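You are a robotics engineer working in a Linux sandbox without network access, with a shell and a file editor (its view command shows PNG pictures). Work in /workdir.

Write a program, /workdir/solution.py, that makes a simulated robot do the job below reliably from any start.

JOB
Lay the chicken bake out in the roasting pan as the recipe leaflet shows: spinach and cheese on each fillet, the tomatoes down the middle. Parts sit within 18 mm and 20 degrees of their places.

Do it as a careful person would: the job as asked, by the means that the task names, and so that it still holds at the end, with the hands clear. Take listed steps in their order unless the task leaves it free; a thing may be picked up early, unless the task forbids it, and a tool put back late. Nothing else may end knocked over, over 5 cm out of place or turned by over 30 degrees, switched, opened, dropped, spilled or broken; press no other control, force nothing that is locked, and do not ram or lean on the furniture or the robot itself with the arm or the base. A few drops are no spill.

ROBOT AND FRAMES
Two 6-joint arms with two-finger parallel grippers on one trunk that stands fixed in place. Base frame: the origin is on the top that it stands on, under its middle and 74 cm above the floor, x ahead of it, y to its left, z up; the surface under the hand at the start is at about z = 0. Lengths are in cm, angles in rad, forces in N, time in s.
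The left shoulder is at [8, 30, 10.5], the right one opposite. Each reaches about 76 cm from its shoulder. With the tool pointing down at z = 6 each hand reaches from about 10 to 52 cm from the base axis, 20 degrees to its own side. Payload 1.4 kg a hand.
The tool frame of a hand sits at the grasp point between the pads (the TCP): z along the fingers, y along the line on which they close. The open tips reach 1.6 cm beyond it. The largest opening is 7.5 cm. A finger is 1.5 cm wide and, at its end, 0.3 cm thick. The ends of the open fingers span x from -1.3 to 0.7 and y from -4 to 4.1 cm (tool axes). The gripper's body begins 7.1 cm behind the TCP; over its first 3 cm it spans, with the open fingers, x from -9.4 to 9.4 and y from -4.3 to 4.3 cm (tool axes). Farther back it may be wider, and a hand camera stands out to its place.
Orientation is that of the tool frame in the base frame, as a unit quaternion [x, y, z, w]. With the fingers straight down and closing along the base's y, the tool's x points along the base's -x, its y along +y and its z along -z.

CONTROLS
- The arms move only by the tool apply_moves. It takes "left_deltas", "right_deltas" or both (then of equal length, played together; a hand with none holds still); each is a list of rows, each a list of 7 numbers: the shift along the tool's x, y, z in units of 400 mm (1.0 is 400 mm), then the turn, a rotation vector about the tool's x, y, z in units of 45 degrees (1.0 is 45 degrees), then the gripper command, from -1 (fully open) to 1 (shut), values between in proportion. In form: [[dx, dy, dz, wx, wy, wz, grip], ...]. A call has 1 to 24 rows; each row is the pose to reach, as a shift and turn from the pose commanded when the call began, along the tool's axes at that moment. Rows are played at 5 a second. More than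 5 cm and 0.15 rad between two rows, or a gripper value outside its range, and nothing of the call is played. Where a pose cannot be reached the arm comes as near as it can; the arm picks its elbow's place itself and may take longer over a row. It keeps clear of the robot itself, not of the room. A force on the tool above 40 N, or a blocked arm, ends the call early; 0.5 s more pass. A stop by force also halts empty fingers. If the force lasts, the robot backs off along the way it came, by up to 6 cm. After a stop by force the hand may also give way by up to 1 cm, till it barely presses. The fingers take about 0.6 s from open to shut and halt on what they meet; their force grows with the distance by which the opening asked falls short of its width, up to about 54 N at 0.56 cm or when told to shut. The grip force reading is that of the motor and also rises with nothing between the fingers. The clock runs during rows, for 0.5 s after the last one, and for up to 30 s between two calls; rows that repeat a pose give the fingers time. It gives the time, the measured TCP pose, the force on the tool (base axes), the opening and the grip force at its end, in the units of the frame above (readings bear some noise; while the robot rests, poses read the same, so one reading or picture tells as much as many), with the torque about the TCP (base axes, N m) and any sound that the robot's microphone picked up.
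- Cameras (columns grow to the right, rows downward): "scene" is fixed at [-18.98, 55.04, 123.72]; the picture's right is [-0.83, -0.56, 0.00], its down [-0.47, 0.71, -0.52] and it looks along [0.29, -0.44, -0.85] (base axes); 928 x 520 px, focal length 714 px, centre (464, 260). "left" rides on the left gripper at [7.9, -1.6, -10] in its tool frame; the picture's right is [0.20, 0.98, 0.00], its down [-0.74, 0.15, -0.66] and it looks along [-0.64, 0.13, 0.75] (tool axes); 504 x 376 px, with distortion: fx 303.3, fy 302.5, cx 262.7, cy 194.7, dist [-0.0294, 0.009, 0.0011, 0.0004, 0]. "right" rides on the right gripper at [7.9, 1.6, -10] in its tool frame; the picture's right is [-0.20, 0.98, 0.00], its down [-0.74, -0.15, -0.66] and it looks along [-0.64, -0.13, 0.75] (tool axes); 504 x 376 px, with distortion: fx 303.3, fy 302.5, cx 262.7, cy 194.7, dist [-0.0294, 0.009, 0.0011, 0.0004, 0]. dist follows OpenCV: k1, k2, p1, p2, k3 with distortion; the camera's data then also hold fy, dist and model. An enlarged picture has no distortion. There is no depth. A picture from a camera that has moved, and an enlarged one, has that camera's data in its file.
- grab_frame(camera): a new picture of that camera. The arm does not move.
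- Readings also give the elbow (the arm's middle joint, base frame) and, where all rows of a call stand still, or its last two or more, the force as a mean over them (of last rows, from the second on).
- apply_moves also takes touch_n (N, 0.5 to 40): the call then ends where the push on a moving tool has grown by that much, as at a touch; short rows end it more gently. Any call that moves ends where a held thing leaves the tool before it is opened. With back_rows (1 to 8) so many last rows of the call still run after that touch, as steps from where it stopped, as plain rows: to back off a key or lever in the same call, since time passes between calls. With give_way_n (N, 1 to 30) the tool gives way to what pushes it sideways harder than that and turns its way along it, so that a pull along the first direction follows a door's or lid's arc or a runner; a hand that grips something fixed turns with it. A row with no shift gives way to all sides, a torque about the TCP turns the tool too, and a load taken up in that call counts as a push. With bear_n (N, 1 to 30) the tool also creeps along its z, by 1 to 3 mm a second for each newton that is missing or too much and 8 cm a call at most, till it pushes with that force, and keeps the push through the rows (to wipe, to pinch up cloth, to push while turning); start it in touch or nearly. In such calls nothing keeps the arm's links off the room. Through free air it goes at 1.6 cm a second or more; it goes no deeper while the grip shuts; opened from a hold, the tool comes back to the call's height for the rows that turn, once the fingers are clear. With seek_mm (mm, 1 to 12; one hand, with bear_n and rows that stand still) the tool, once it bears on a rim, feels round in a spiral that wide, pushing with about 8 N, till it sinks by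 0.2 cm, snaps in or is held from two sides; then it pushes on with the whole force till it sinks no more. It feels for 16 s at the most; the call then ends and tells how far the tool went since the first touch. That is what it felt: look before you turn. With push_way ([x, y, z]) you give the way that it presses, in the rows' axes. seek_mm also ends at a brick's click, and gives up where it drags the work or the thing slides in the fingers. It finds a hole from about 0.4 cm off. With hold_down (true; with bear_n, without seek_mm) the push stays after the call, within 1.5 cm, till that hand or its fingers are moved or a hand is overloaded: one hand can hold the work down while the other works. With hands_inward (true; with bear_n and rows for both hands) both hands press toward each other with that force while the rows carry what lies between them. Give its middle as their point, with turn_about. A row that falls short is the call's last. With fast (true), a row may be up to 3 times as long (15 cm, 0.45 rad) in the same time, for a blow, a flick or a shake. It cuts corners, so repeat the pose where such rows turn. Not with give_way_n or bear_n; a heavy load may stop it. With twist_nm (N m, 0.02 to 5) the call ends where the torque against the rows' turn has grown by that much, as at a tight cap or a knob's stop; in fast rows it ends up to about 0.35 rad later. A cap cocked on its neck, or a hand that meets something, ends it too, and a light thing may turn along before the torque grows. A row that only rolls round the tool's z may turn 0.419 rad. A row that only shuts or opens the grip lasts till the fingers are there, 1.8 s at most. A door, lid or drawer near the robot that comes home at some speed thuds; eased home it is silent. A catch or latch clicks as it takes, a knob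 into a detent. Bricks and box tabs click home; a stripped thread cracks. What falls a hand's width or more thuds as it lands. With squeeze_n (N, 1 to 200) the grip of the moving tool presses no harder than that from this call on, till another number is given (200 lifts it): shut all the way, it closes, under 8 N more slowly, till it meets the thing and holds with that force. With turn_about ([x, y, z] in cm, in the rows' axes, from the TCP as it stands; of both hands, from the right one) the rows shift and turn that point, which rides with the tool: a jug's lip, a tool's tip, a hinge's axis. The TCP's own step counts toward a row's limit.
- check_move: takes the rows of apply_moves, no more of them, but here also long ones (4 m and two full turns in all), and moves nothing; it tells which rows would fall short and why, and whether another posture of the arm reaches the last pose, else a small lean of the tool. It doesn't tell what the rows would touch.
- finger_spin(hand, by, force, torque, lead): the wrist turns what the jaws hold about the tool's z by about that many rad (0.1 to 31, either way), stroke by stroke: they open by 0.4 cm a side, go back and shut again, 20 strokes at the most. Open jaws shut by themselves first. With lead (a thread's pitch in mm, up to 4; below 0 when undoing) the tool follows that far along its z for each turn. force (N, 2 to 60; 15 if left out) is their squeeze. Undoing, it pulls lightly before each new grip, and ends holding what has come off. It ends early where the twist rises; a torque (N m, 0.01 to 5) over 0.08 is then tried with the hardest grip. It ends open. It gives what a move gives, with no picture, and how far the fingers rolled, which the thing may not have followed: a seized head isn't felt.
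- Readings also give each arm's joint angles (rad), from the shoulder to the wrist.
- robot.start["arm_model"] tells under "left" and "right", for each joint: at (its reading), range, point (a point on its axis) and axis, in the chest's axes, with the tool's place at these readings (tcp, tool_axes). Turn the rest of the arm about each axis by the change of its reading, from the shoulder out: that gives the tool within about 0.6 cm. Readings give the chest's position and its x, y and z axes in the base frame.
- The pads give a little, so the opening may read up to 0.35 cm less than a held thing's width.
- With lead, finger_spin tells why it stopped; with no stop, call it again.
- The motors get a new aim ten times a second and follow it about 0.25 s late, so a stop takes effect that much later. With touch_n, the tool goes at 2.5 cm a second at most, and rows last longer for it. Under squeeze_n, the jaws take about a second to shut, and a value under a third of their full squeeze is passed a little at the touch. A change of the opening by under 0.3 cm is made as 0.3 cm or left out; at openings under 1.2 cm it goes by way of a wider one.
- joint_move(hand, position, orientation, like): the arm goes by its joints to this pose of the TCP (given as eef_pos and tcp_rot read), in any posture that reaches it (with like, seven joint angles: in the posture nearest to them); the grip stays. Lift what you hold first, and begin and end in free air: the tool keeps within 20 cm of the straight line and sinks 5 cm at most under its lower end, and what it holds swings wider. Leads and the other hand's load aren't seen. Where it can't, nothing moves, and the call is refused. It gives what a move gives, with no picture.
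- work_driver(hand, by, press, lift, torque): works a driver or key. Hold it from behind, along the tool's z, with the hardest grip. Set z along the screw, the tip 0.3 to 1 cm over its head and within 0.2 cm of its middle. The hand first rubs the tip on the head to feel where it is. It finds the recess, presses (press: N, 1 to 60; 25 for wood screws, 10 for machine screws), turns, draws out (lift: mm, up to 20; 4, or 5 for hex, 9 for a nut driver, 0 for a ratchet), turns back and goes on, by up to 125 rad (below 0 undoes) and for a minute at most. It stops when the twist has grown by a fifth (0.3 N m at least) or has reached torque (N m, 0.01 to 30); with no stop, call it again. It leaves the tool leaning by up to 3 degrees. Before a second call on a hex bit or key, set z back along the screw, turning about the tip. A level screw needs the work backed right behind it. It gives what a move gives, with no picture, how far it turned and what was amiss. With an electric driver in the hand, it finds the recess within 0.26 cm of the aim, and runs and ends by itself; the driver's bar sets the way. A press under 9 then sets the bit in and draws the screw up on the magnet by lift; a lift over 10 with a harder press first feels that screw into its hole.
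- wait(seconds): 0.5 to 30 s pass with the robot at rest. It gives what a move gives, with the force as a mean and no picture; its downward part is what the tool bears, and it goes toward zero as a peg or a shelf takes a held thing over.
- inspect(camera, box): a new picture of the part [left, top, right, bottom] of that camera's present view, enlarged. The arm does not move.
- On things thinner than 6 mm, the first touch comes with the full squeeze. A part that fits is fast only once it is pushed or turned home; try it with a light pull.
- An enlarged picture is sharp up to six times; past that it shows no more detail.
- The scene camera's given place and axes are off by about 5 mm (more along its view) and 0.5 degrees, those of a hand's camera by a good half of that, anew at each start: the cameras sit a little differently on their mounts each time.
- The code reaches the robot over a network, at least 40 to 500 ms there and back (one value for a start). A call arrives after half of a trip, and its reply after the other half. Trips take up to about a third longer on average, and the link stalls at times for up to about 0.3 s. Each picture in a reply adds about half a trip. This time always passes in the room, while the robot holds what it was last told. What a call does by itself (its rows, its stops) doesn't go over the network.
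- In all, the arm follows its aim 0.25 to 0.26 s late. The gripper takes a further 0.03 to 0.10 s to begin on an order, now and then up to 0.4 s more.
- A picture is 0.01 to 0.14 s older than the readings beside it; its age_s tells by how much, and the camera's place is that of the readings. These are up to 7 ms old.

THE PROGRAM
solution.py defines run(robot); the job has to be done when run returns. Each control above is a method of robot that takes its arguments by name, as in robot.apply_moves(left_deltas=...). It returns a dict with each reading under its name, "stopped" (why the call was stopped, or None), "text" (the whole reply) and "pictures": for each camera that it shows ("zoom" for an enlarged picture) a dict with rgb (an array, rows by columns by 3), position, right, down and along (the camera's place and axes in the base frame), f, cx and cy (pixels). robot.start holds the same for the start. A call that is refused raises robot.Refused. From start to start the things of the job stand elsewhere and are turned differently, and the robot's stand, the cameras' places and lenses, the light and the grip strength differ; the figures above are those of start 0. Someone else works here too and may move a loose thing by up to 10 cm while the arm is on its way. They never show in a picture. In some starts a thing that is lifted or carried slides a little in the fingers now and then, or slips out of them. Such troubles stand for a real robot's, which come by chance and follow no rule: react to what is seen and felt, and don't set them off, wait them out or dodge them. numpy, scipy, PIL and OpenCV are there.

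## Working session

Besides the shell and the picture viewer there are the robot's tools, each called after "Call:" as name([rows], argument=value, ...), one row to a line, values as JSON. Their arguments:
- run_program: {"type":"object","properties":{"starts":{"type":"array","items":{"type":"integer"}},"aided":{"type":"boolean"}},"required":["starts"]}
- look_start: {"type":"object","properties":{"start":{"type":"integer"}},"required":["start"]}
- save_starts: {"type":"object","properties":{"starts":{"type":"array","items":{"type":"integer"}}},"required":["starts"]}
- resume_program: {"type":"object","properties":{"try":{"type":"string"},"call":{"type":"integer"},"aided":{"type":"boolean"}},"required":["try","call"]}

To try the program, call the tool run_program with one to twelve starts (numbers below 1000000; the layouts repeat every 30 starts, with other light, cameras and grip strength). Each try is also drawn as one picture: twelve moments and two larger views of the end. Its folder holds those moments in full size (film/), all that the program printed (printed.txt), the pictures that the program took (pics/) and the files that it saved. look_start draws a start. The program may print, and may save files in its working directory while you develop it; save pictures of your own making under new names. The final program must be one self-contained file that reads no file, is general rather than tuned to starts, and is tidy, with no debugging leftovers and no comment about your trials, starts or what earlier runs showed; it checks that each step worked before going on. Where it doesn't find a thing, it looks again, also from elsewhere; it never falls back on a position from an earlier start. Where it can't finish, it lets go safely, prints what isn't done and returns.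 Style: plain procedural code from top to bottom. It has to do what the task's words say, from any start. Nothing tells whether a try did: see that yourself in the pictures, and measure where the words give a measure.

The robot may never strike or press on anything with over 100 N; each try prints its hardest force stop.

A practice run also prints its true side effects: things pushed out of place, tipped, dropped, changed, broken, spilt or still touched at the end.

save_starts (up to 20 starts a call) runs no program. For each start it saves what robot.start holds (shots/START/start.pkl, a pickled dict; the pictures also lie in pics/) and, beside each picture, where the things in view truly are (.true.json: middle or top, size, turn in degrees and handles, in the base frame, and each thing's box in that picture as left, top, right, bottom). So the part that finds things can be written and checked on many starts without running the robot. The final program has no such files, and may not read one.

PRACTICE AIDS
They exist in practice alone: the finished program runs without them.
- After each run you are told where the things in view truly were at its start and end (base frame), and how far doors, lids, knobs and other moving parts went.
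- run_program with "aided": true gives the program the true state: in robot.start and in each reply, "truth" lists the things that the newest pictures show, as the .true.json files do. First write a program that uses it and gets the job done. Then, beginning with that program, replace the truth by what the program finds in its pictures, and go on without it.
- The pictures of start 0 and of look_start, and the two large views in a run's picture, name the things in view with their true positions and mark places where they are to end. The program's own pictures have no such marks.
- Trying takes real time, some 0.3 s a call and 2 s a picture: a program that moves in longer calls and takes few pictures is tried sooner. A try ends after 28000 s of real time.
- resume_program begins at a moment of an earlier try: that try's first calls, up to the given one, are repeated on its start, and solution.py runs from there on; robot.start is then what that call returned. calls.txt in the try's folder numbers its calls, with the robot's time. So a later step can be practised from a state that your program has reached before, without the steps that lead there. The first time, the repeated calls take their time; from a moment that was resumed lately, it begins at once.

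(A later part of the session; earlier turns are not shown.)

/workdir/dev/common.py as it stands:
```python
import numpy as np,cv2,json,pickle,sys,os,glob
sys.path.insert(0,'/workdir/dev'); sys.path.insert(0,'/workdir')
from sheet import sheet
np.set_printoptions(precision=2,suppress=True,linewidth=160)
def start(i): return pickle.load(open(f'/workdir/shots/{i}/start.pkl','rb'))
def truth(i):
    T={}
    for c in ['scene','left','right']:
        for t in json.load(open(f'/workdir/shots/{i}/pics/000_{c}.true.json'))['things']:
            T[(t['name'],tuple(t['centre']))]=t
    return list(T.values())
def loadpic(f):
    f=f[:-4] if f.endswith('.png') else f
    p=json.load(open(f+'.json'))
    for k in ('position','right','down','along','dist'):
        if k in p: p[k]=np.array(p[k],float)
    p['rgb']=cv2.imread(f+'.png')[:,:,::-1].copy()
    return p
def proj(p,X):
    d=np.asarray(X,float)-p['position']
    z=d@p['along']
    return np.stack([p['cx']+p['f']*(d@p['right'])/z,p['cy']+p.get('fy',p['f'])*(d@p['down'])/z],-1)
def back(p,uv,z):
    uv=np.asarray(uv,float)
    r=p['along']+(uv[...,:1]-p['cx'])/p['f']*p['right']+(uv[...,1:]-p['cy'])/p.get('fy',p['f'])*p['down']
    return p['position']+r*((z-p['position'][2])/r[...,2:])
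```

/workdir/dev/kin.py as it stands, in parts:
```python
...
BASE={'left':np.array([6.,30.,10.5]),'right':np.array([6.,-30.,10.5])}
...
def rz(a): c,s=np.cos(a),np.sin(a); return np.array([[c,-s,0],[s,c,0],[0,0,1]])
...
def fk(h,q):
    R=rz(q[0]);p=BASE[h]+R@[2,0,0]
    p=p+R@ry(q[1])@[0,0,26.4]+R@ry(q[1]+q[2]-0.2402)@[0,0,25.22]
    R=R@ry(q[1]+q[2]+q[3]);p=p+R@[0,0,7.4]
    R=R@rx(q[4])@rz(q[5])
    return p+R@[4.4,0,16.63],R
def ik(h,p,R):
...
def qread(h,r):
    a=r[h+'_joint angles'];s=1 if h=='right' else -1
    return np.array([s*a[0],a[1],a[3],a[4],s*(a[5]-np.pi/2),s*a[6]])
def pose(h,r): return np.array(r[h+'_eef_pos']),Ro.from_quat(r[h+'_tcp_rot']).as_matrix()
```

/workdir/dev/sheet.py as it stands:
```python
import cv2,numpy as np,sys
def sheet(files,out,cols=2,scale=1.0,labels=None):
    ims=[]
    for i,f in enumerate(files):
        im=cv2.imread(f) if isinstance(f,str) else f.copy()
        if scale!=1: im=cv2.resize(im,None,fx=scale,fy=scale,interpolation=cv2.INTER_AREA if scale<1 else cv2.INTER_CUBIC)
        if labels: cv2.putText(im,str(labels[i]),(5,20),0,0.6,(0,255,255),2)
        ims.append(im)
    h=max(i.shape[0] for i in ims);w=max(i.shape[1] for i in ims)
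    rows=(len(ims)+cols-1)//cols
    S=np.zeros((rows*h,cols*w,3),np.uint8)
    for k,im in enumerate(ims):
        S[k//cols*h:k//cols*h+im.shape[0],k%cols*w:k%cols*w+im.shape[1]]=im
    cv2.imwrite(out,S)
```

View /workdir/dev/a.png

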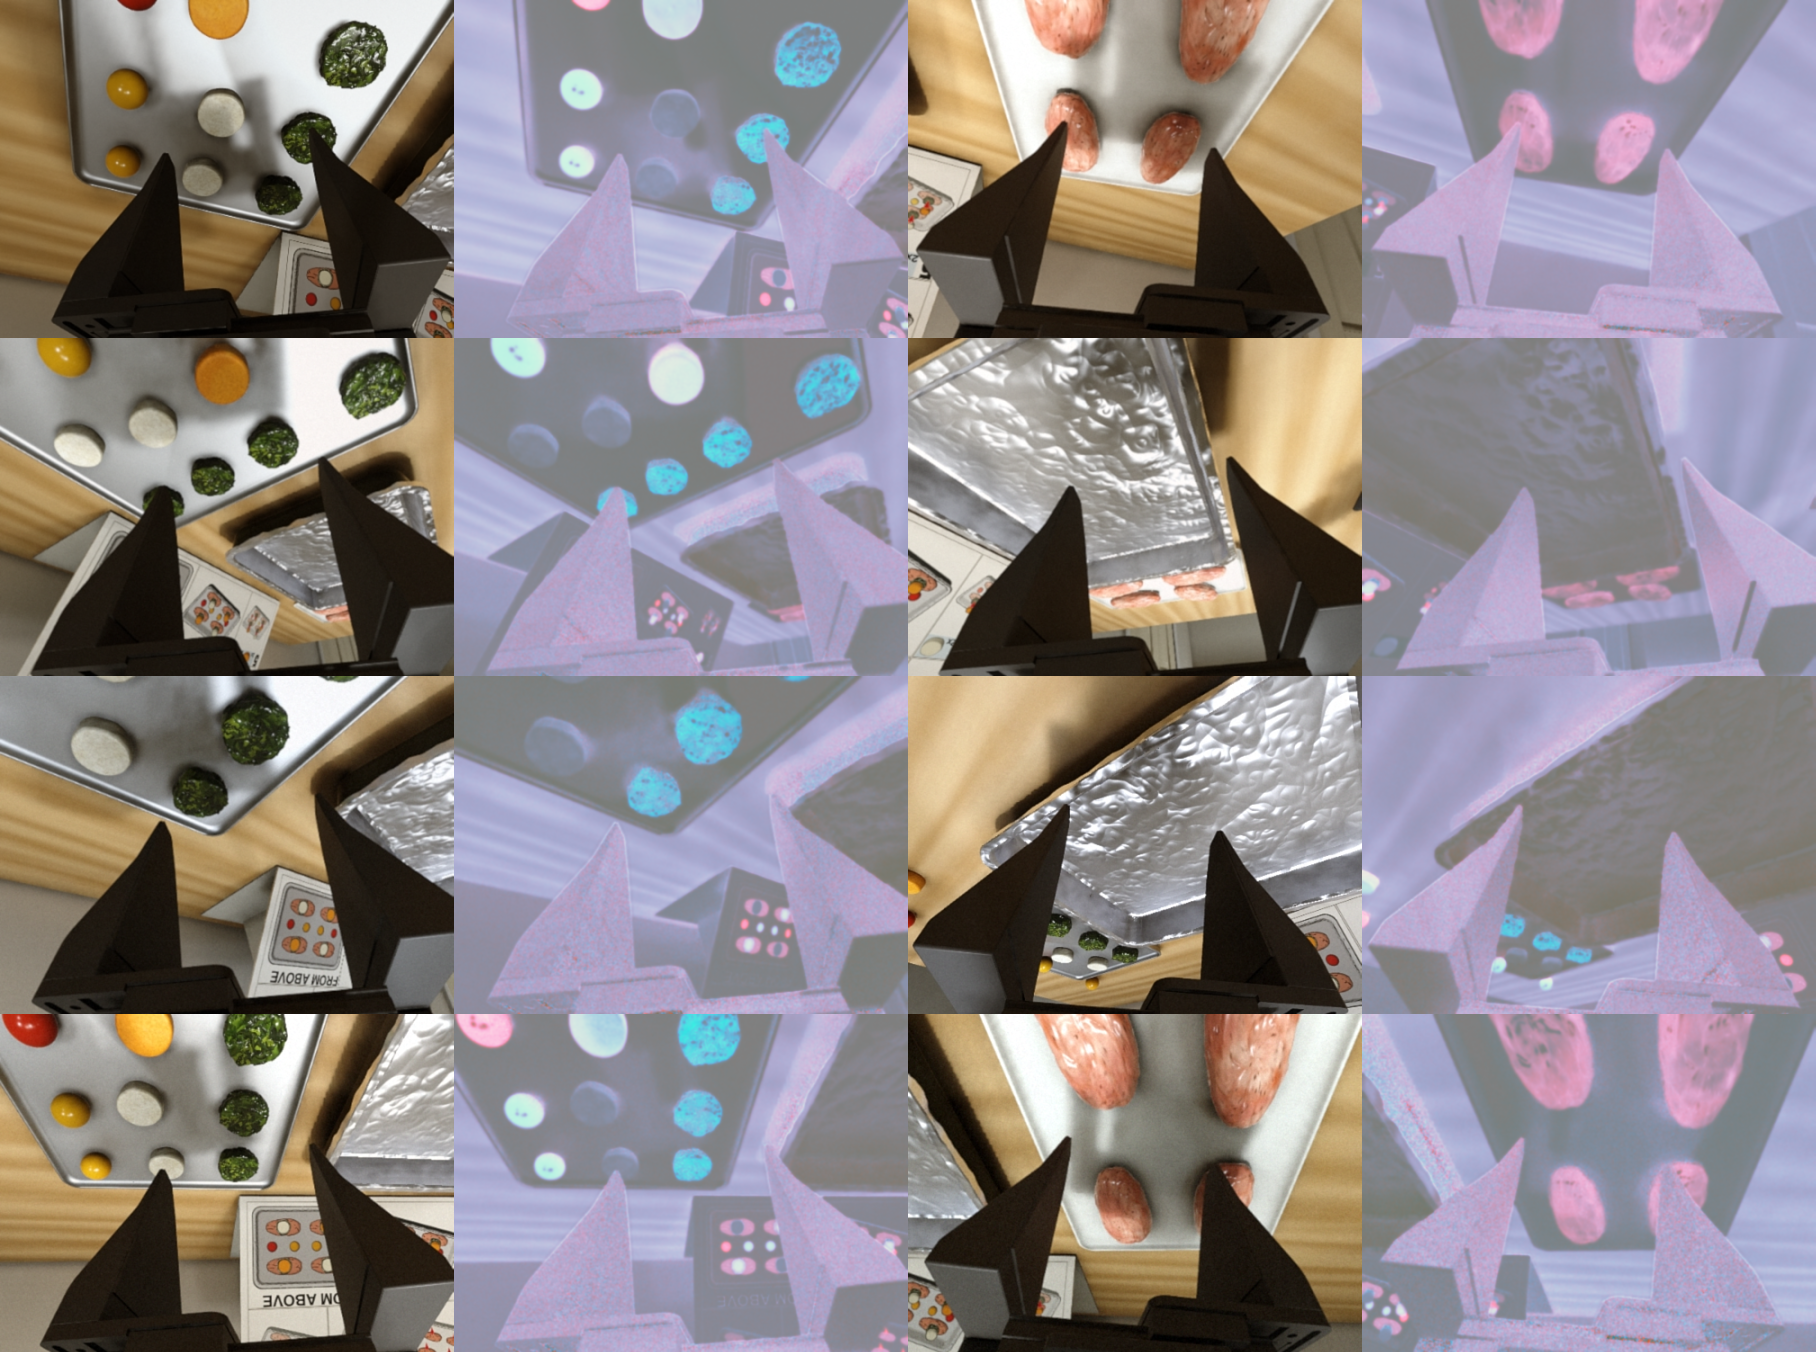

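```bash
cd /workdir; python3 - <<'E'
import sys;sys.path.insert(0,'dev')
from common import *
o=cv2.imread('dev/leaflet_rect.png').astype(np.float32)
f=np.log(o+6);m=((f[...,2]-f[...,1]>0.2)|(o.max(2)<70)|(f[...,1]-f[...,0]>0.18)).astype(np.uint8)
m=cv2.morphologyEx(m,cv2.MORPH_CLOSE,np.ones((5,5)))
cs,_=cv2.findContours(m,cv2.RETR_LIST,cv2.CHAIN_APPROX_NONE)
for c in cs:
    if 50000<cv2.contourArea(c)<80000:
        P=(c[:,0]-[700,500])/[40,-40];P=P-np.sign(P.mean(0))*[6.47,5.45]
        out=[]
        for x in (-4.9,-4.5,-4,-3,-2,-1,0,1,2,3,4,4.5,4.9):
            y=P[abs(P[:,0]-x)<0.04,1];out.append((x,round(y.min(),2),round(y.max(),2)))
        print(P.min(0),P.max(0),np.array(out).T)
E
cat > dev/vis.py <<'E'
from common import *
from kin import *
from scipy.optimize import least_squares
def ring(r,z,n=32):
    a=np.arange(n)*2*np.pi/n
    return np.c_[r*np.cos(a),r*np.sin(a),np.full(n,z)]
FX=np.array([-5.05,-4.9,-4.5,-4,-3,-2,-1,0,1,2,3,4,4.5,4.9,5.05])
FW=np.array([0.3,0.8,1.35,1.7,2.15,2.33,2.35,2.3,2.25,2.1,1.8,1.4,1.15,0.75,0.3])
OUT=np.r_[np.c_[FX,FW],np.c_[FX,-FW][::-1]]
SH={'fillet':np.vstack([np.c_[(OUT*s),np.full(len(OUT),z)] for s,z in (((.95,.88),-1.05),((1,1),-0.3),((.94,.92),0.45),((.8,.72),1.0))]),
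 'spinach':np.vstack([ring(2.1,-.75),ring(2.2,0),ring(2.05,.75)]),
 'cheese':np.vstack([ring(1.72,-.75),ring(1.85,-.55),ring(1.85,.55),ring(1.72,.75)]),
 'tomato':np.vstack([ring(1.45*np.cos(a),1.3*np.sin(a)) for a in np.linspace(-1.4,1.4,11)])}
def kind(n): return 'fillet' if 'fillet' in n else 'spinach' if 'spin' in n else 'cheese' if 'round' in n else 'tomato' if 'tom' in n else None
def undist(p):
    if 'dist' not in p: return p
    K=np.array([[p['f'],0,p['cx']],[0,p['fy'],p['cy']],[0,0,1]]);K2=K.copy();K2[1,1]=p['f']
    h,w=p['rgb'].shape[:2]
    m=cv2.initUndistortRectifyMap(K,np.array(p['dist']),None,K2,(w,h),cv2.CV_32FC1)
    q={k:v for k,v in p.items() if k not in ('dist','fy')};q['rgb']=cv2.remap(p['rgb'],*m,cv2.INTER_LINEAR,borderMode=cv2.BORDER_REPLICATE);return q
def feat(p):
    f=np.log(cv2.GaussianBlur(p['rgb'].astype(np.float32),(0,0),0.8)+8)
    return np.stack([f.mean(2),f[...,0]-f[...,1],f[...,1]-f[...,2]],-1)
def outline(p,P,n=40):
    uv=proj(p,P);idx=cv2.convexHull(uv.astype(np.float32),returnPoints=False)[:,0]
    idx=np.r_[idx,idx[0]];L=np.r_[0,np.cumsum(np.linalg.norm(np.diff(uv[idx],axis=0),axis=1))]
    t=(np.arange(n)+.5)*L[-1]/n
    X=np.stack([np.interp(t,L,P[idx,k]) for k in range(3)],1)
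    u=proj(p,X);d=np.roll(u,-1,0)-np.roll(u,1,0);N=np.c_[d[:,1],-d[:,0]];N/=np.linalg.norm(N,axis=1)[:,None]
    if ((u-u.mean(0))*N).sum()<0:N=-N
    return X,u,N
def samp(F,uv): 
    uv=uv.astype(np.float32);return cv2.remap(F,uv[...,0],uv[...,1],cv2.INTER_LINEAR,borderMode=cv2.BORDER_CONSTANT,borderValue=(np.nan,)*4)
def moved(p,x,c):
    Q=Ro.from_rotvec(x[:3]).as_matrix();q=dict(p)
    for k in ('right','down','along'):q[k]=Q@p[k]
    q['position']=c+Q@(p['position']-c)+x[3:6];return q
W=np.array([0.25,1,1.5],np.float32)
def edges(F,u,N,w,ki):
    t=np.arange(-w,w+.01,.5)
    S=samp(F,u[:,None]+t[None,:,None]*N[:,None])
    d=S[:,:-4]-S[:,4:]
    lum=samp(F,u-4*N)
    if ki=='fillet': g=d[...,1]*2
    elif ki=='spinach': g=-d[...,0]*.5+d[...,2]*.3
    else: g=np.hypot(d[...,0]*.25,np.maximum(0,d[...,1]*.6+d[...,2])*1.5)
    tt=t[2:-2];g=np.nan_to_num(g)*np.exp(-.5*(tt/(w*.7))**2)
    k=g.argmax(1);ok=(g.max(1)>0.04)&np.isfinite(S).all((1,2))
    return tt[k],ok
def fingers(p,h):
    m=np.zeros(p['rgb'].shape[:2],np.uint8)
    P=[[[170,150],[192,150],[215,330],[350,340],[350,130-5],[365,125],[504,260],[504,376],[20,376]]] if h=='right' else [[[165,130],[190,130],[170,340],[320,330],[332,160],[362,160],[500,376],[0,376],[0,270]]]
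    cv2.fillPoly(m,np.array(P),1);return cv2.dilate(m,np.ones((9,9)))>0
def solve_cam(p,h,T,tcp):
    p=undist(p);F=feat(p);F[fingers(p,h)]=np.nan
    O=[(kind(t['name']),SH[kind(t['name'])]@rz(np.radians(t['yaw'])).T+t['centre']) for t in T if kind(t['name'])]
    O=[(k,P) for k,P in O if ((P-p['position'])@p['along']).min()>5 and np.linalg.norm(P.mean(0)-p['position'])<38]
    if not O: return None
    C=[outline(p,P,24) for k,P in O];u=np.vstack([c[1] for c in C]);N=np.vstack([c[2] for c in C])
    sh=np.stack(np.meshgrid(np.arange(-36,37,2),np.arange(-36,37,2)),-1).reshape(-1,1,2)
    d=np.nan_to_num(samp(F,u-4*N+sh)-samp(F,u+4*N+sh))
    s=sh[np.minimum(np.hypot(d[...,1],d[...,2]),.5).sum(1).argmax(),0]
    r=(-s[0]*p['down']+s[1]*p['right'])/p['f']*0.9
    x=np.r_[r,np.cross(r,tcp-p['position'])]
    for w in (12,8,6,4,4):
        q=moved(p,x,tcp);XX=[];UU=[];NN=[];no=0
        for k,P in O:
            X,u,N=outline(q,P);t,ok=edges(F,u,N,w,k)
            if ok.sum()<15: continue
            no+=1;XX.append(X[ok]);UU.append((u+t[:,None]*N)[ok]);NN.append(N[ok])
        if no<3: return None
        XX,UU,NN=map(np.vstack,(XX,UU,NN))
        fr=lambda x:((proj(moved(p,x,tcp),XX)-UU)*NN).sum(1)
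        r=least_squares(fr,x,loss='soft_l1',f_scale=0.7,x_scale=[.03]*3+[1]*3);x=r.x
    return x,no,np.median(abs(r.fun)),moved(p,x,tcp),(XX,UU,NN)
E
python3 - <<'E'
import sys;sys.path.insert(0,'dev')
from vis import *
res={}
for i in (16,4,9,10,14):
    s,log=pickle.load(open(f'runs/005_start{i}/log.pkl' if i!=16 else 'runs/004_start16/log.pkl','rb'))
    T={}
    for l in log:
        for t in l['g']['truth']:T[tuple(t['centre'])]=t
    T=list(T.values())
    for k,l in enumerate(log):
        h=l.get('h','right')
        if h not in BASE: continue
        tcp,R=pose(h,l['r'])
        o=solve_cam(l['g']['pictures'][h],h,T,tcp)
        if o is None: continue
        res[i,h,k]=(o,l['r'],l['cmd'],log[k-1].get('cmd'))
        if i in(16,4) : print(i,h,k,qread(h,l['r']),'rot',np.degrees(o[0][:3]).round(1),'tcp',o[0][3:],o[1],round(o[2],2))
pickle.dump(res,open('dev/cams.pkl','wb'))
E
```

```text
[-5.08 -2.52] [5.04 2.4 ] [[-4.9  -4.5  -4.   -3.   -2.   -1.    0.    1.    2.    3.    4.    4.5   4.9 ]
 [-1.1  -1.5  -1.83 -2.27 -2.5  -2.5  -2.47 -2.27 -2.12 -1.95 -1.52 -1.27 -0.92]
 [ 1.08  1.55  1.88  2.2   2.38  2.33  2.33  2.33  2.25  1.93  1.45  1.2   0.83]]
[-5.12 -2.52] [5.03 2.43] [[-4.9  -4.5  -4.   -3.   -2.   -1.    0.    1.    2.    3.    4.    4.5   4.9 ]
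 [-1.15 -1.52 -1.85 -2.27 -2.5  -2.5  -2.47 -2.27 -2.15 -1.95 -1.5  -1.25 -0.85]
 [ 1.17  1.58  1.9   2.2   2.38  2.33  2.35  2.33  2.28  1.93  1.42  1.2   0.65]]
[-5.09 -2.5 ] [5.03 2.42] [[-4.9  -4.5  -4.   -3.   -2.   -1.    0.    1.    2.    3.    4.    4.5   4.9 ]
 [-1.12 -1.5  -1.83 -2.25 -2.45 -2.48 -2.45 -2.28 -2.1  -1.93 -1.5  -1.23 -0.85]
 [ 1.17  1.6   1.92  2.22  2.4   2.35  2.35  2.35  2.27  1.95  1.47  1.25  0.67]]
[-5.08 -2.5 ] [5.04 2.42] [[-4.9  -4.5  -4.   -3.   -2.   -1.    0.    1.    2.    3.    4.    4.5   4.9 ]
 [-1.1  -1.48 -1.8  -2.22 -2.48 -2.48 -2.45 -2.25 -2.12 -1.95 -1.5  -1.25 -0.9 ]
 [ 1.12  1.58  1.9   2.22  2.4   2.35  2.35  2.35  2.27  1.95  1.47  1.25  0.85]]
16 right 0 [0.13 0.06 1.89 0.94 0.02 0.11] rot [ 1.3 -5.7 -1.6] tcp [0.14 0.3  1.2 ] 7 0.54
16 right 1 [0.08 0.05 1.82 1.07 0.06 0.32] rot [ 0.7 -6.3 -1.2] tcp [0.1  0.36 1.08] 8 0.53
16 right 2 [ 0.14  0.49  1.3   1.32  0.01 -0.05] rot [ 1.  -6.4 -1.7] tcp [0.1  0.14 0.53] 6 0.51
16 right 3 [ 0.3   0.25  1.64  1.23 -0.   -0.46] rot [ 1.9 -5.7 -1.4] tcp [-0.02  0.63  0.55] 8 0.84
16 right 4 [0.23 0.01 1.81 1.12 0.02 0.1 ] rot [ 2.4 -5.9 -0.9] tcp [-0.03  0.59  1.07] 8 0.53
16 right 5 [0.19 0.38 1.33 1.42 0.01 0.15] rot [ 1.7 -5.9 -1.3] tcp [0.27 0.43 0.53] 7 0.76
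16 right 6 [ 0.1   0.21  1.69  1.08 -0.   -0.03] rot [-0.3 -6.1 -1.9] tcp [0.15 0.39 0.91] 6 0.55
16 right 7 [0.13 0.17 1.57 1.4  0.2  1.55] rot [ 1.2 -7.7 -1. ] tcp [0.05 0.22 0.83] 7 1.0
16 right 8 [0.14 0.36 1.3  1.39 0.06 0.53] rot [ 1.9 -6.3 -1.5] tcp [0.26 0.03 0.82] 8 0.97
16 right 9 [0.21 0.15 1.77 1.25 0.19 1.69] rot [ 1.3 -2.3 -1.7] tcp [0.89 0.42 0.73] 8 1.15
16 right 10 [0.06 0.52 1.3  1.3  0.01 0.19] rot [ 0.5 -6.  -1.7] tcp [0.22 0.1  0.51] 5 0.5
16 right 11 [-0.17  0.31  1.54  1.32 -0.05  1.08] rot [ 1.1 -6.6 -1.3] tcp [ 0.2  -1.1   0.45] 6 1.06
16 right 12 [0.15 0.04 1.74 1.17 0.01 0.08] rot [ 1.7 -5.7 -1.6] tcp [0.22 0.23 1.11] 8 0.53
16 right 13 [0.05 0.42 1.22 1.46 0.02 0.68] rot [ 1.  -6.3 -1.3] tcp [0.34 0.13 0.71] 7 0.97
16 right 14 [ 0.16  0.41  1.25  1.43  0.01 -0.03] rot [ 0.9 -6.3 -1.6] tcp [0.11 0.34 0.62] 6 0.51
16 right 15 [-0.01  0.19  1.74  1.22  0.    1.41] rot [-0.8 -7.4 -1.1] tcp [ 0.07 -0.17  0.63] 8 1.0
16 right 16 [ 0.19 -0.03  1.84  1.06  0.07  0.28] rot [ 1.5 -5.8 -1.8] tcp [0.11 0.57 1.29] 7 0.52
16 right 17 [ 0.27  0.62  1.13  1.41  0.02 -0.56] rot [ 3.8 -4.4 -0.6] tcp [0.19 0.13 0.51] 4 0.53
16 right 18 [ 0.21 -0.    1.93  0.95  0.09  0.34] rot [ 2.2 -5.8 -1.2] tcp [0.01 0.58 1.25] 8 0.53
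16 right 19 [ 0.22  0.38  1.43  1.26 -0.05 -0.8 ] rot [ 1.9 -6.3 -1.5] tcp [0.07 0.31 0.73] 6 0.52
16 right 20 [ 0.07  0.52  1.23  1.46 -0.01  0.1 ] rot [ 0.7 -6.4 -1.2] tcp [0.19 0.2  0.21] 5 0.53
16 right 21 [ 0.22  0.41  1.43  1.27 -0.02 -0.56] rot [ 2.1 -6.6 -1.6] tcp [-0.06  0.27  0.59] 6 0.5
16 right 22 [0.21 0.02 1.82 1.07 0.14 0.52] rot [ 1.5 -6.3 -1.2] tcp [0.   0.73 1.11] 8 0.56
16 right 23 [0.27 0.05 1.89 1.15 0.26 1.41] rot [ 0.8 -4.9 -1.1] tcp [0.39 0.69 0.69] 10 0.98
16 right 24 [ 0.12  0.63  1.17  1.47  0.02 -0.04] rot [ 0.2 -7.  -1.5] tcp [ 0.05  0.34 -0.03] 5 0.52
16 right 25 [-0.04  0.43  1.35  1.35  0.02  0.99] rot [-0.3 -6.5 -1.3] tcp [ 0.27 -0.21  0.59] 6 0.98
4 right 4 [ 0.31  0.16  1.79  0.88 -0.01 -0.03] rot [-2.8  7.1 -0.4] tcp [-0.48 -1.06 -0.45] 7 0.54
4 right 5 [0.28 0.18 1.67 1.04 0.04 0.18] rot [-2.8  7.5 -0.4] tcp [-0.48 -0.6   0.05] 7 0.96
4 right 6 [ 0.43  0.46  1.35  1.28  0.   -0.08] rot [-3.2  5.7 -0.6] tcp [-0.21 -1.54  0.5 ] 8 0.54
4 right 7 [ 0.33  0.1   1.72  1.1  -0.11 -0.46] rot [-3.5  6.3 -0.6] tcp [-0.51 -1.3  -0.06] 10 0.99
4 right 8 [ 0.39  0.54  1.1   1.42 -0.01  0.03] rot [-3.1  6.  -0.9] tcp [-0.17 -1.3   0.41] 6 0.51
4 right 9 [ 0.31  0.38  1.48  1.12 -0.12 -0.64] rot [-3.   6.3 -0.7] tcp [-0.46 -1.35 -0.01] 7 0.56
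4 right 10 [0.34 0.27 1.46 1.18 0.07 0.32] rot [-3.3  6.6 -0.6] tcp [-0.55 -0.83 -0.1 ] 6 0.51
4 right 11 [0.43 0.32 1.56 1.26 0.23 1.57] rot [-3.5  5.5 -0.7] tcp [ 0.12 -0.73 -0.2 ] 7 0.79
4 right 12 [ 0.33  0.16  1.62  1.13 -0.02 -0.07] rot [-4.   7.3 -0.5] tcp [-0.42 -0.83  0.05] 8 0.54
4 right 13 [ 0.44  0.5   1.1   1.42 -0.06 -0.77] rot [-3.4  5.  -0.9] tcp [-0.02 -1.83 -0.01] 7 0.91
4 right 14 [0.31 0.54 1.25 1.34 0.   0.3 ] rot [-2.1  6.6 -0.1] tcp [-0.24 -0.82  0.5 ] 7 0.54
4 right 15 [ 0.62  0.53  1.26  1.36  0.03 -1.29] rot [-4.2  4.3 -1. ] tcp [ 0.62 -2.3   0.05] 7 0.68
4 right 16 [0.36 0.07 1.75 0.99 0.04 0.09] rot [-3.5  7.1 -0.2] tcp [-0.41 -0.96 -0.37] 8 0.55
4 right 17 [0.45 0.15 1.75 0.98 0.24 0.74] rot [-3.9  5.8 -0.7] tcp [-0.4  -1.   -0.42] 8 0.93
4 left 22 [0.47 0.18 1.7  1.11 0.   0.01] rot [ 0.8 -4.5 -1.4] tcp [-0.68  0.72  0.27] 3 0.49
4 left 25 [ 0.35  0.09  1.83  1.22 -0.25 -1.58] rot [ 0.2 -3.4 -1. ] tcp [-0.31 -0.07  0.41] 4 0.53
4 left 26 [0.54 0.09 1.8  1.07 0.05 0.28] rot [ 1.6 -4.7 -1.7] tcp [-0.57  0.69  0.23] 3 0.49
4 left 28 [ 0.65 -0.05  1.97  0.92  0.09  0.27] rot [ 2.7 -4.8 -1.8] tcp [-0.75  0.84  0.23] 3 0.49
```

```bash
cd /workdir; cat > dev/fitmodel.py <<'E'
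from vis import *
res=pickle.load(open('dev/cams.pkl','rb'))
def mountof(h,r,p):
    t,R=pose(h,r);return R.T@(p['position']-t),R.T@np.c_[p['right'],p['down'],p['along']]
def grav(h,q):
    # horizontal lever arms
    a1=q[1];a2=q[1]+q[2]-.24;a3=q[1]+q[2]+q[3]
    t3=np.sin(a3)*np.cos(q[4])*0.12
    t2=np.sin(a2)*.4+t3;t1=np.sin(a1)*.7+t2
    return np.array([t1,t2,t3,np.sin(q[4])*.1])
for i in (16,4,9,10,14):
  for h in ('right','left'):
    s=start(i);mp,mR=mountof(h,s,s['pictures'][h])
    D=[(ik(h,*pose(h,v[1])),v[0],v[2]) for k,v in res.items() if k[:2]==(i,h) and v[0][2]<0.75]
    if len(D)<4: continue
    p0=undist(s['pictures'][h])
    def cam(x,q,qc,mode):
        d=x[:6].copy()
        if mode>=1: d[1:5]+=x[12:16]*grav(h,q)
        if mode>=2: d+=x[16:22]*np.tanh((qc-q)/0.003)
        t,R=fk(h,q+d);M=R@Ro.from_rotvec(x[6:9]).as_matrix()@mR
        return dict(p0,position=t+R@(mp+x[9:12]),right=M[:,0],down=M[:,1],along=M[:,2]),t
    for mode in (0,1,2):
        def f(x): return np.concatenate([((proj(cam(x,q,ik(h,*c),mode)[0],o[4][0])-o[4][1])*o[4][2]).sum(1)*.3 for q,o,c in D]+[x[:6]/.08,x[6:9]/.006,x[9:12]/.3,x[12:16]/.05,x[16:22]/.01])
        r=least_squares(f,np.zeros(22),loss='soft_l1',f_scale=.5);x=r.x
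        e=np.array([cam(x,q,ik(h,*c),mode)[1]-fk(h,q)[0]-o[0][3:] for q,o,c in D])
        print(i,h,len(D),mode,'res',np.median(abs(r.fun[:-22])/.3).round(2),'off',np.degrees(x[:6]).round(1),'he',np.degrees(x[6:9]).round(1),x[9:12],'g',np.degrees(x[12:16]).round(1),'b',np.degrees(x[16:22]).round(2),'tcp sd',e.std(0))
E
python3 dev/fitmodel.py
```

```text
16 right 16 0 res 1.61 off [-0.1  0.9 -3.3  0.8 -1.1  0.9] he [-0.1 -5.3  0.1] [ 1.87 -0.24  0.77] g [0. 0. 0. 0.] b [0. 0. 0. 0. 0. 0.] tcp sd [0.14 0.15 0.21]
16 right 16 1 res 1.08 off [-0.9 -9.1 10.4 -5.8 -2.3  0.5] he [ 1.8 -0.8 -0. ] [-0.14  0.32 -0.17] g [  6.1 -11.5   1.3 -60.8] b [0. 0. 0. 0. 0. 0.] tcp sd [0.09 0.12 0.14]
16 right 16 2 res 1.06 off [-0.4 -8.5 10.5 -5.5 -1.6  1. ] he [ 1.2 -1.3 -0. ] [-0.08  0.08 -0.24] g [  5.9 -12.6   1.6 -56.6] b [-0.05 -0.03 -0.04 -0.04 -0.17 -0.03] tcp sd [0.08 0.13 0.12]
4 right 9 0 res 1.64 off [-3.4 -1.4  3.4 -0.8 -1.9 -2.7] he [ 2.9  6.3 -0.1] [-1.7   1.48 -1.47] g [0. 0. 0. 0.] b [0. 0. 0. 0. 0. 0.] tcp sd [0.16 0.39 0.2 ]
4 right 9 1 res 1.31 off [-2.5 10.2 -5.5  5.6 -0.5 -2. ] he [ 1.2  1.3 -0. ] [ 0.24  0.99 -1.25] g [-7.   0.4 -0.6 72.6] b [0. 0. 0. 0. 0. 0.] tcp sd [0.3  0.46 0.11]
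4 right 9 2 res 1.28 off [-2.1  7.7 -4.1  4.9 -0.  -1.7] he [ 0.4  2.1 -0. ] [ 0.03  0.58 -1.08] g [-5.4 -0.4 -1.8 73.6] b [-0.13 -0.32 -0.05  0.04 -0.08 -0.26] tcp sd [0.31 0.45 0.11]
4 left 4 0 res 0.98 off [ 1.3 -3.3  0.1 -0.4  1.3  2.5] he [ 0.3 -0.4 -0. ] [0.67 0.46 1.15] g [0. 0. 0. 0.] b [0. 0. 0. 0. 0. 0.] tcp sd [0.17 0.26 0.08]
4 left 4 1 res 0.84 off [ 1.  -6.1  3.6 -3.9  0.9  2.4] he [ 0.  -0.3 -0. ] [ 0.3   0.3  -0.09] g [ 5.1 -0.  -3.5 -8. ] b [0. 0. 0. 0. 0. 0.] tcp sd [0.18 0.24 0.12]
4 left 4 2 res 0.57 off [ 1.6 -5.   2.4 -3.3  1.1  2.8] he [ 0.4  0.1 -0. ] [ 0.75  0.18 -0.  ] g [ 3.3  0.8 -0.2 -0.3] b [-0.01  0.07  0.12  0.65  0.51  0.11] tcp sd [0.38 0.23 0.12]
9 right 7 0 res 1.0 off [-0.  -0.6  1.2 -0.5  0.5  0.5] he [0.2 0.5 0. ] [-0.56 -0.17  0.1 ] g [0. 0. 0. 0.] b [0. 0. 0. 0. 0. 0.] tcp sd [0.18 0.15 0.07]
9 right 7 1 res 0.91 off [-0.2  0.7 -0.3  0.1 -0.1  0.3] he [0.4 0.2 0. ] [-0.41 -0.18 -0.  ] g [-0.6  0.9  4.5 15.5] b [0. 0. 0. 0. 0. 0.] tcp sd [0.21 0.13 0.07]
9 right 7 2 res 0.77 off [-0.2  1.2 -1.5  0.8  0.1  0.3] he [0. 0. 0.] [-0.33 -0.32  0.07] g [-0.7  1.9  0.5  7.5] b [-0.18 -0.04 -0.15 -0.17 -0.07  0.03] tcp sd [0.21 0.11 0.06]
9 left 5 0 res 0.85 off [ 1.1  0.2  0.9 -0.7  3.4 -0.5] he [ 0.4  0.2 -0. ] [ 0.26  0.33 -0.23] g [0. 0. 0. 0.] b [0. 0. 0. 0. 0. 0.] tcp sd [0.19 0.25 0.12]
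9 left 5 1 res 0.81 off [ 1.4  1.9 -0.9  0.4  3.9 -0.2] he [ 0.1  0.1 -0. ] [0.36 0.22 0.  ] g [-1.7  0.9  0.7  1. ] b [0. 0. 0. 0. 0. 0.] tcp sd [0.19 0.24 0.12]
9 left 5 2 res 0.72 off [ 1.3  1.2 -0.1 -0.7  3.7 -0.4] he [-0.   0.2 -0. ] [ 0.46  0.25 -0.38] g [-0.7  1.   0.8  0.4] b [ 0.01 -0.14 -0.09  0.07  0.35  0.  ] tcp sd [0.25 0.28 0.09]
10 right 7 0 res 1.0 off [-0.4  1.1 -2.2  0.4 -2.5  1.5] he [ 0.2 -2.8  0. ] [ 1.12 -0.17 -0.02] g [0. 0. 0. 0.] b [0. 0. 0. 0. 0. 0.] tcp sd [0.13 0.11 0.09]
10 right 7 1 res 0.84 off [-0.6 -4.9  2.2 -2.8 -2.4  1.5] he [ 0.1 -0.2  0. ] [ 0.14 -0.08  0.04] g [ 3.6 -0.2  5.4 -0.5] b [0. 0. 0. 0. 0. 0.] tcp sd [0.16 0.13 0.07]
10 right 7 2 res 0.76 off [-0.1 -4.8  1.8 -3.1 -1.8  2. ] he [-0.  -0.2  0. ] [ 0.09 -0.25 -0.13] g [ 3.9  1.4  5.6 -0.8] b [-0.24  0.19  0.01 -0.04 -0.09 -0.07] tcp sd [0.18 0.1  0.05]
10 left 7 0 res 0.87 off [-0.3  0.6 -1.8  1.9  0.9  1.7] he [-0.1 -0.3 -0. ] [0.49 0.04 0.89] g [0. 0. 0. 0.] b [0. 0. 0. 0. 0. 0.] tcp sd [0.17 0.18 0.11]
10 left 7 1 res 0.77 off [-0.5  0.9 -0.8  0.9  0.8  1.5] he [-0.1 -0.1 -0. ] [0.48 0.08 0.43] g [-0.6 -0.1  0.  23. ] b [0. 0. 0. 0. 0. 0.] tcp sd [0.15 0.22 0.11]
10 left 7 2 res 0.54 off [ 0.   0.2 -0.9  1.2  1.3  2. ] he [-0.1  0.1 -0. ] [0.3  0.04 0.65] g [ 0.3 -0.3  0.4 21.2] b [-0.02 -0.19 -0.01  0.01 -0.28 -0.15] tcp sd [0.16 0.19 0.08]
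14 right 6 0 res 1.03 off [-0.7 -0.8  0.6  0.4 -0.5  2. ] he [-0.2  1.6 -0. ] [-0.17  0.18 -0.13] g [0. 0. 0. 0.] b [0. 0. 0. 0. 0. 0.] tcp sd [0.24 0.43 0.16]
14 right 6 1 res 0.9 off [-0.8  2.1 -2.3  1.8 -0.8  1.8] he [-0.   0.7 -0. ] [ 0.28  0.24 -0.13] g [-2.1  2.1 -4.9  5.2] b [0. 0. 0. 0. 0. 0.] tcp sd [0.26 0.44 0.14]
14 right 6 2 res 0.81 off [-0.2  3.8 -2.7  2.6 -0.3  2.3] he [-0.3 -0.   0. ] [ 0.62 -0.02 -0.28] g [-2.4  0.2 -4.7  0.1] b [ 0.18  0.27  0.05 -0.16  0.05  0.09] tcp sd [0.27 0.44 0.23]
14 left 5 0 res 0.91 off [-0.2  1.8 -3.3  3.5  0.7  0.9] he [ 0.7 -0.3 -0. ] [0.66 0.34 0.31] g [0. 0. 0. 0.] b [0. 0. 0. 0. 0. 0.] tcp sd [0.27 0.37 0.15]
14 left 5 1 res 0.85 off [-0.1  2.8 -3.6  3.1  0.8  0.9] he [ 0.3 -0.3 -0. ] [0.72 0.26 0.1 ] g [-1.5  1.4  0.8 14.8] b [0. 0. 0. 0. 0. 0.] tcp sd [0.26 0.41 0.12]
14 left 5 2 res 0.63 off [ 0.6  2.2 -3.   3.2  1.5  1.5] he [ 0.2 -0.2 -0. ] [0.55 0.18 0.15] g [-0.9  0.3  0.2  1.4] b [-0.31 -0.01 -0.03 -0.2  -0.13 -0.05] tcp sd [0.21 0.37 0.13]
```

```bash
cd /workdir; cat > dev/fitmodel.py <<'E'
from vis import *
res=pickle.load(open('dev/cams.pkl','rb'))
def mountof(h,r,p):
    t,R=pose(h,r);return R.T@(p['position']-t),R.T@np.c_[p['right'],p['down'],p['along']]
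def grav(h,q):
    a1=q[1];a2=q[1]+q[2]-.24;a3=q[1]+q[2]+q[3]
    t3=np.sin(a3)*np.cos(q[4])*0.12
    t2=np.sin(a2)*.4+t3;t1=np.sin(a1)*.7+t2
    return np.array([t1,t2,t3,np.sin(q[4])*.1])
for i in (16,4,9,10,14):
  for h in ('right',):
    s=start(i);mp,mR=mountof(h,s,s['pictures'][h])
    D=[(ik(h,*pose(h,v[1])),v[0],v[2]) for k,v in res.items() if k[:2]==(i,h) and v[0][2]<1.2]
    if len(D)<4: continue
    p0=undist(s['pictures'][h])
    def cam(x,q,qc,mode):
        d=x[:6].copy()
        if 'g' in mode: d[1:5]+=x[12:16]*grav(h,q)
        if 'b' in mode: d+=x[16:22]*np.tanh((qc-q)/0.003)
        t,R=fk(h,q+d)
        if 's' in mode: t=t+x[22:25]
        if 'r' in mode: Q=Ro.from_rotvec([x[25],x[26],0]).as_matrix();t=BASE[h]+Q@(t-BASE[h]);R=Q@R
        M=R@Ro.from_rotvec(x[6:9]).as_matrix()@mR
        return dict(p0,position=t+R@(mp+x[9:12]),right=M[:,0],down=M[:,1],along=M[:,2]),t
    print(i,h,len(D),'own',np.mean([o[2] for q,o,c in D]).round(2))
    for mode in ('','s','sr','sg','sb'):
        def f(x): return np.concatenate([((proj(cam(x,q,ik(h,*c),mode)[0],o[4][0])-o[4][1])*o[4][2]).sum(1)*.2 for q,o,c in D]+[x[:6]/.08,x[6:9]/.004,x[9:12]/.2,x[12:16]/.05,x[16:22]/.01,x[22:25]/3,x[25:]/.03])
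        r=least_squares(f,np.zeros(27),loss='soft_l1',f_scale=.4);x=r.x
        e=np.array([cam(x,q,ik(h,*c),mode)[1]-fk(h,q)[0]-o[0][3:] for q,o,c in D])
        print('  ',mode,'res',np.median(abs(r.fun[:-27])/.2).round(2),'off',np.degrees(x[:6]).round(1),'he',np.degrees(x[6:9]).round(1),x[9:12],'s',x[22:25],'r',np.degrees(x[25:]).round(1),*(('g',np.degrees(x[12:16]).round(1)) if 'g' in mode else ()),*(('b',np.degrees(x[16:22]).round(2)) if 'b' in mode else ()))
E
python3 dev/fitmodel.py
```

```text
16 right 26 own 0.7
    res 2.1 off [-0.9 -1.  -0.8 -1.  -1.8  0.2] he [-0.6 -3.9  0. ] [ 1.23 -0.27  0.61] s [0. 0. 0.] r [0. 0.]
   s res 1.02 off [-0.6  0.1  0.4 -6.9 -0.7  0.8] he [ 0.3 -0.  -0. ] [-0.06  0.03 -0.17] s [-2.69 -0.02  0.79] r [0. 0.]
   sr res 1.03 off [-0.8  1.4  0.2 -6.9 -0.8  0.7] he [ 0.2  0.  -0. ] [-0.11  0.03 -0.29] s [-2.77  0.04  0.64] r [-0.1 -1.3]
   sg res 1.03 off [-0.6 -0.4  1.2 -6.8 -0.5  0.8] he [ 0.1 -0.  -0. ] [-0.09  0.02 -0.28] s [-2.52  0.02  0.61] r [0. 0.] g [ 0.3 -1.4 -0.3 -6.2]
   sb res 0.93 off [ 0.   0.4  0.2 -7.  -0.4  1.4] he [ 0.1 -0.1  0. ] [-0.06 -0.08 -0.22] s [-2.73 -0.31  0.85] r [0. 0.] b [-0.14  0.01 -0.01 -0.02 -0.15 -0.  ]
4 right 14 own 0.68
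    res 1.89 off [-2.3  1.2  1.3  1.1 -0.3 -1.9] he [ 1.4  3.7 -0. ] [-1.12  0.89 -1.78] s [0. 0. 0.] r [0. 0.]
   s res 1.0 off [-0.5 -0.6  2.6  4.7  0.4 -0.1] he [ 0.3  0.5 -0. ] [ 0.24  0.27 -0.38] s [2.85 0.33 0.43] r [0. 0.]
   sr res 0.94 off [-0.4  4.7  1.9  4.7  0.3  0. ] he [ 0.1  0.6 -0. ] [ 0.1   0.16 -0.94] s [ 2.44  0.21 -0.46] r [ 1.1 -4.6]
   sg res 0.96 off [-0.2 -3.4  3.4  4.7  0.3  0.2] he [ 0.4  0.6 -0. ] [ 0.14  0.24 -0.65] s [ 3.31  0.32 -0.03] r [0. 0.] g [ 2.6  0.8  3.4 -1.6]
   sb res 0.97 off [-0.5 -0.6  2.7  4.6  0.4 -0. ] he [ 0.3  0.5 -0. ] [ 0.24  0.21 -0.28] s [2.85 0.3  0.59] r [0. 0.] b [-0.08 -0.06  0.04  0.02 -0.05 -0.03]
9 right 14 own 0.73
    res 1.05 off [-0.1 -0.4  1.  -0.4  0.3  0.3] he [0.2 0.5 0. ] [-0.61 -0.13  0.07] s [0. 0. 0.] r [0. 0.]
   s res 0.94 off [ 0.5 -0.4  1.1  0.3  0.   0.9] he [0.3 0.  0. ] [-0.42 -0.17  0.1 ] s [ 0.73 -0.17  0.05] r [0. 0.]
   sr res 0.91 off [ 0.3  2.3  0.9  0.2 -0.2  0.8] he [0.2 0.2 0. ] [-0.51 -0.22 -0.09] s [ 0.55 -0.18 -0.23] r [ 1.3 -2.3]
   sg res 0.91 off [ 0.5 -1.3  1.9  0.6  0.   0.9] he [0.3 0.  0. ] [-0.45 -0.2  -0.01] s [ 0.81 -0.03 -0.37] r [0. 0.] g [ 0.6 -2.   4.4  1.8]
   sb res 0.89 off [ 0.2 -0.1  0.7  0.4  0.1  0.6] he [ 0.1 -0.   0. ] [-0.39 -0.26  0.08] s [ 0.5  -0.02  0.05] r [0. 0.] b [-0.15 -0.02 -0.09 -0.11 -0.06  0.1 ]
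10 right 12 own 0.71
    res 1.34 off [-0.7 -1.7  0.3 -1.3 -2.8  1.4] he [ 0.3 -1.3  0. ] [ 0.61 -0.19  0.42] s [0. 0. 0.] r [0. 0.]
   s res 0.88 off [-0.6 -0.5  0.3 -3.8 -2.2  1.5] he [0.  0.1 0. ] [-0.05 -0.17 -0.03] s [-1.42 -0.26  0.31] r [0. 0.]
   sr res 0.86 off [-0.7  1.5  0.2 -3.8 -2.4  1.5] he [0.  0.2 0. ] [-0.1  -0.16 -0.14] s [-1.51 -0.32  0.15] r [ 0.3 -1.9]
   sg res 0.85 off [-0.6 -2.1  1.5 -3.8 -2.2  1.5] he [0.  0.1 0. ] [-0.05 -0.18 -0.05] s [-1.06 -0.18  0.17] r [0. 0.] g [ 1.3 -0.8  2.5  0. ]
   sb res 0.86 off [-0.6 -0.4  0.2 -3.8 -2.1  1.6] he [0.  0.2 0. ] [-0.12 -0.17 -0.08] s [-1.53 -0.31  0.27] r [0. 0.] b [-0.08 -0.03 -0.03 -0.   -0.06 -0.  ]
14 right 14 own 0.78
    res 1.02 off [-0.8  0.3  0.2  0.5 -0.8  1.8] he [-0.1  1.  -0. ] [-0.03  0.16 -0.48] s [0. 0. 0.] r [0. 0.]
   s res 0.9 off [-0.6 -0.1  0.4  1.3 -0.9  2.1] he [-0.   0.5 -0. ] [ 0.18  0.1  -0.33] s [ 0.63  0.03 -0.03] r [0. 0.]
   sr res 0.9 off [-0.6  1.7  0.2  1.3 -1.   2.1] he [-0.   0.6 -0. ] [ 0.13  0.09 -0.47] s [ 0.52 -0.03 -0.25] r [ 0.3 -1.6]
   sg res 0.88 off [-0.5 -1.   1.2  1.4 -0.8  2.2] he [-0.1  0.5 -0. ] [ 0.16  0.08 -0.4 ] s [ 0.83  0.04 -0.17] r [0. 0.] g [ 0.8 -1.   1.9 -0.2]
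   sb res 0.88 off [-0.7 -0.2  0.2  1.8 -0.9  2. ] he [-0.   0.3 -0. ] [ 0.2   0.12 -0.38] s [ 0.73  0.1  -0.27] r [0. 0.] b [ 0.06  0.08  0.04 -0.02 -0.06  0.03]
```

```bash
cd /workdir
cat > dev/exp3.py <<'E'
import pickle
def run(robot):
    log=[]
    cmd={h:pose(h,robot.start) for h in BASE}
    def goq(h,q1,grip=-1):
        p0,R0=cmd[h];q0=ik(h,p0,R0)
        n=1
        while True:
            P=[fk(h,q0+(q1-q0)*k/n) for k in range(n+1)]
            if all(np.linalg.norm(a[0]-b[0])<4 and Ro.from_matrix(a[1].T@b[1]).magnitude()<0.14 for a,b in zip(P,P[1:])): break
            n+=1
        P=P[1:]+[P[-1]]*2
        while P:
            p0,R0=cmd[h];c=P[:24];P=P[24:]
            rows=[[*(R0.T@(a-p0)/40),*(Ro.from_matrix(R0.T@B).as_rotvec()/(np.pi/4)),grip] for a,B in c]
            r=robot.apply_moves(**{h+'_deltas':[[float(x) for x in w] for w in rows]})
            if r['stopped'] or 'out of reach' in r['text']: print(h,q1,r['stopped'],[l for l in r['text'].split('\n') if 'reach' in l])
            cmd[h]=c[-1]
        return r
    def shot(h,q,grip=-1):
        r=goq(h,np.array(q,float),grip);log.append(dict(cmd=cmd[h],r=r,g=robot.grab_frame(camera=h),h=h))
    log.append(dict(g=robot.grab_frame(camera='scene'),h='scene'))
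    for h,s in (('left',-1),('right',1)):
        for a in (-45,-20,5,30,55): shot(h,[s*np.radians(a),0.05,1.6,1.45,s*0.35,s*1.57])
        for a in (55,30,5,-20): shot(h,[s*np.radians(a),0.15,1.5,1.3,0,0])
        for a in (-40,-15,10,35,60): shot(h,[s*np.radians(a),-0.2,1.85,1.45,-s*0.35,-s*1.57])
        shot(h,[s*np.radians(10),0.25,1.5,1.38,0,0])
        for g in (-0.3,0.3,1): 
            goq(h,ik(h,*cmd[h]),g);shot(h,ik(h,*cmd[h]),g)
        goq(h,np.array([s*np.radians(-40),0.05,1.7,1.3,0,0]))
    pickle.dump((robot.start,log),open('log.pkl','wb'))
E
cat dev/kin.py dev/exp3.py > solution.py
```

```text
(no output)
```

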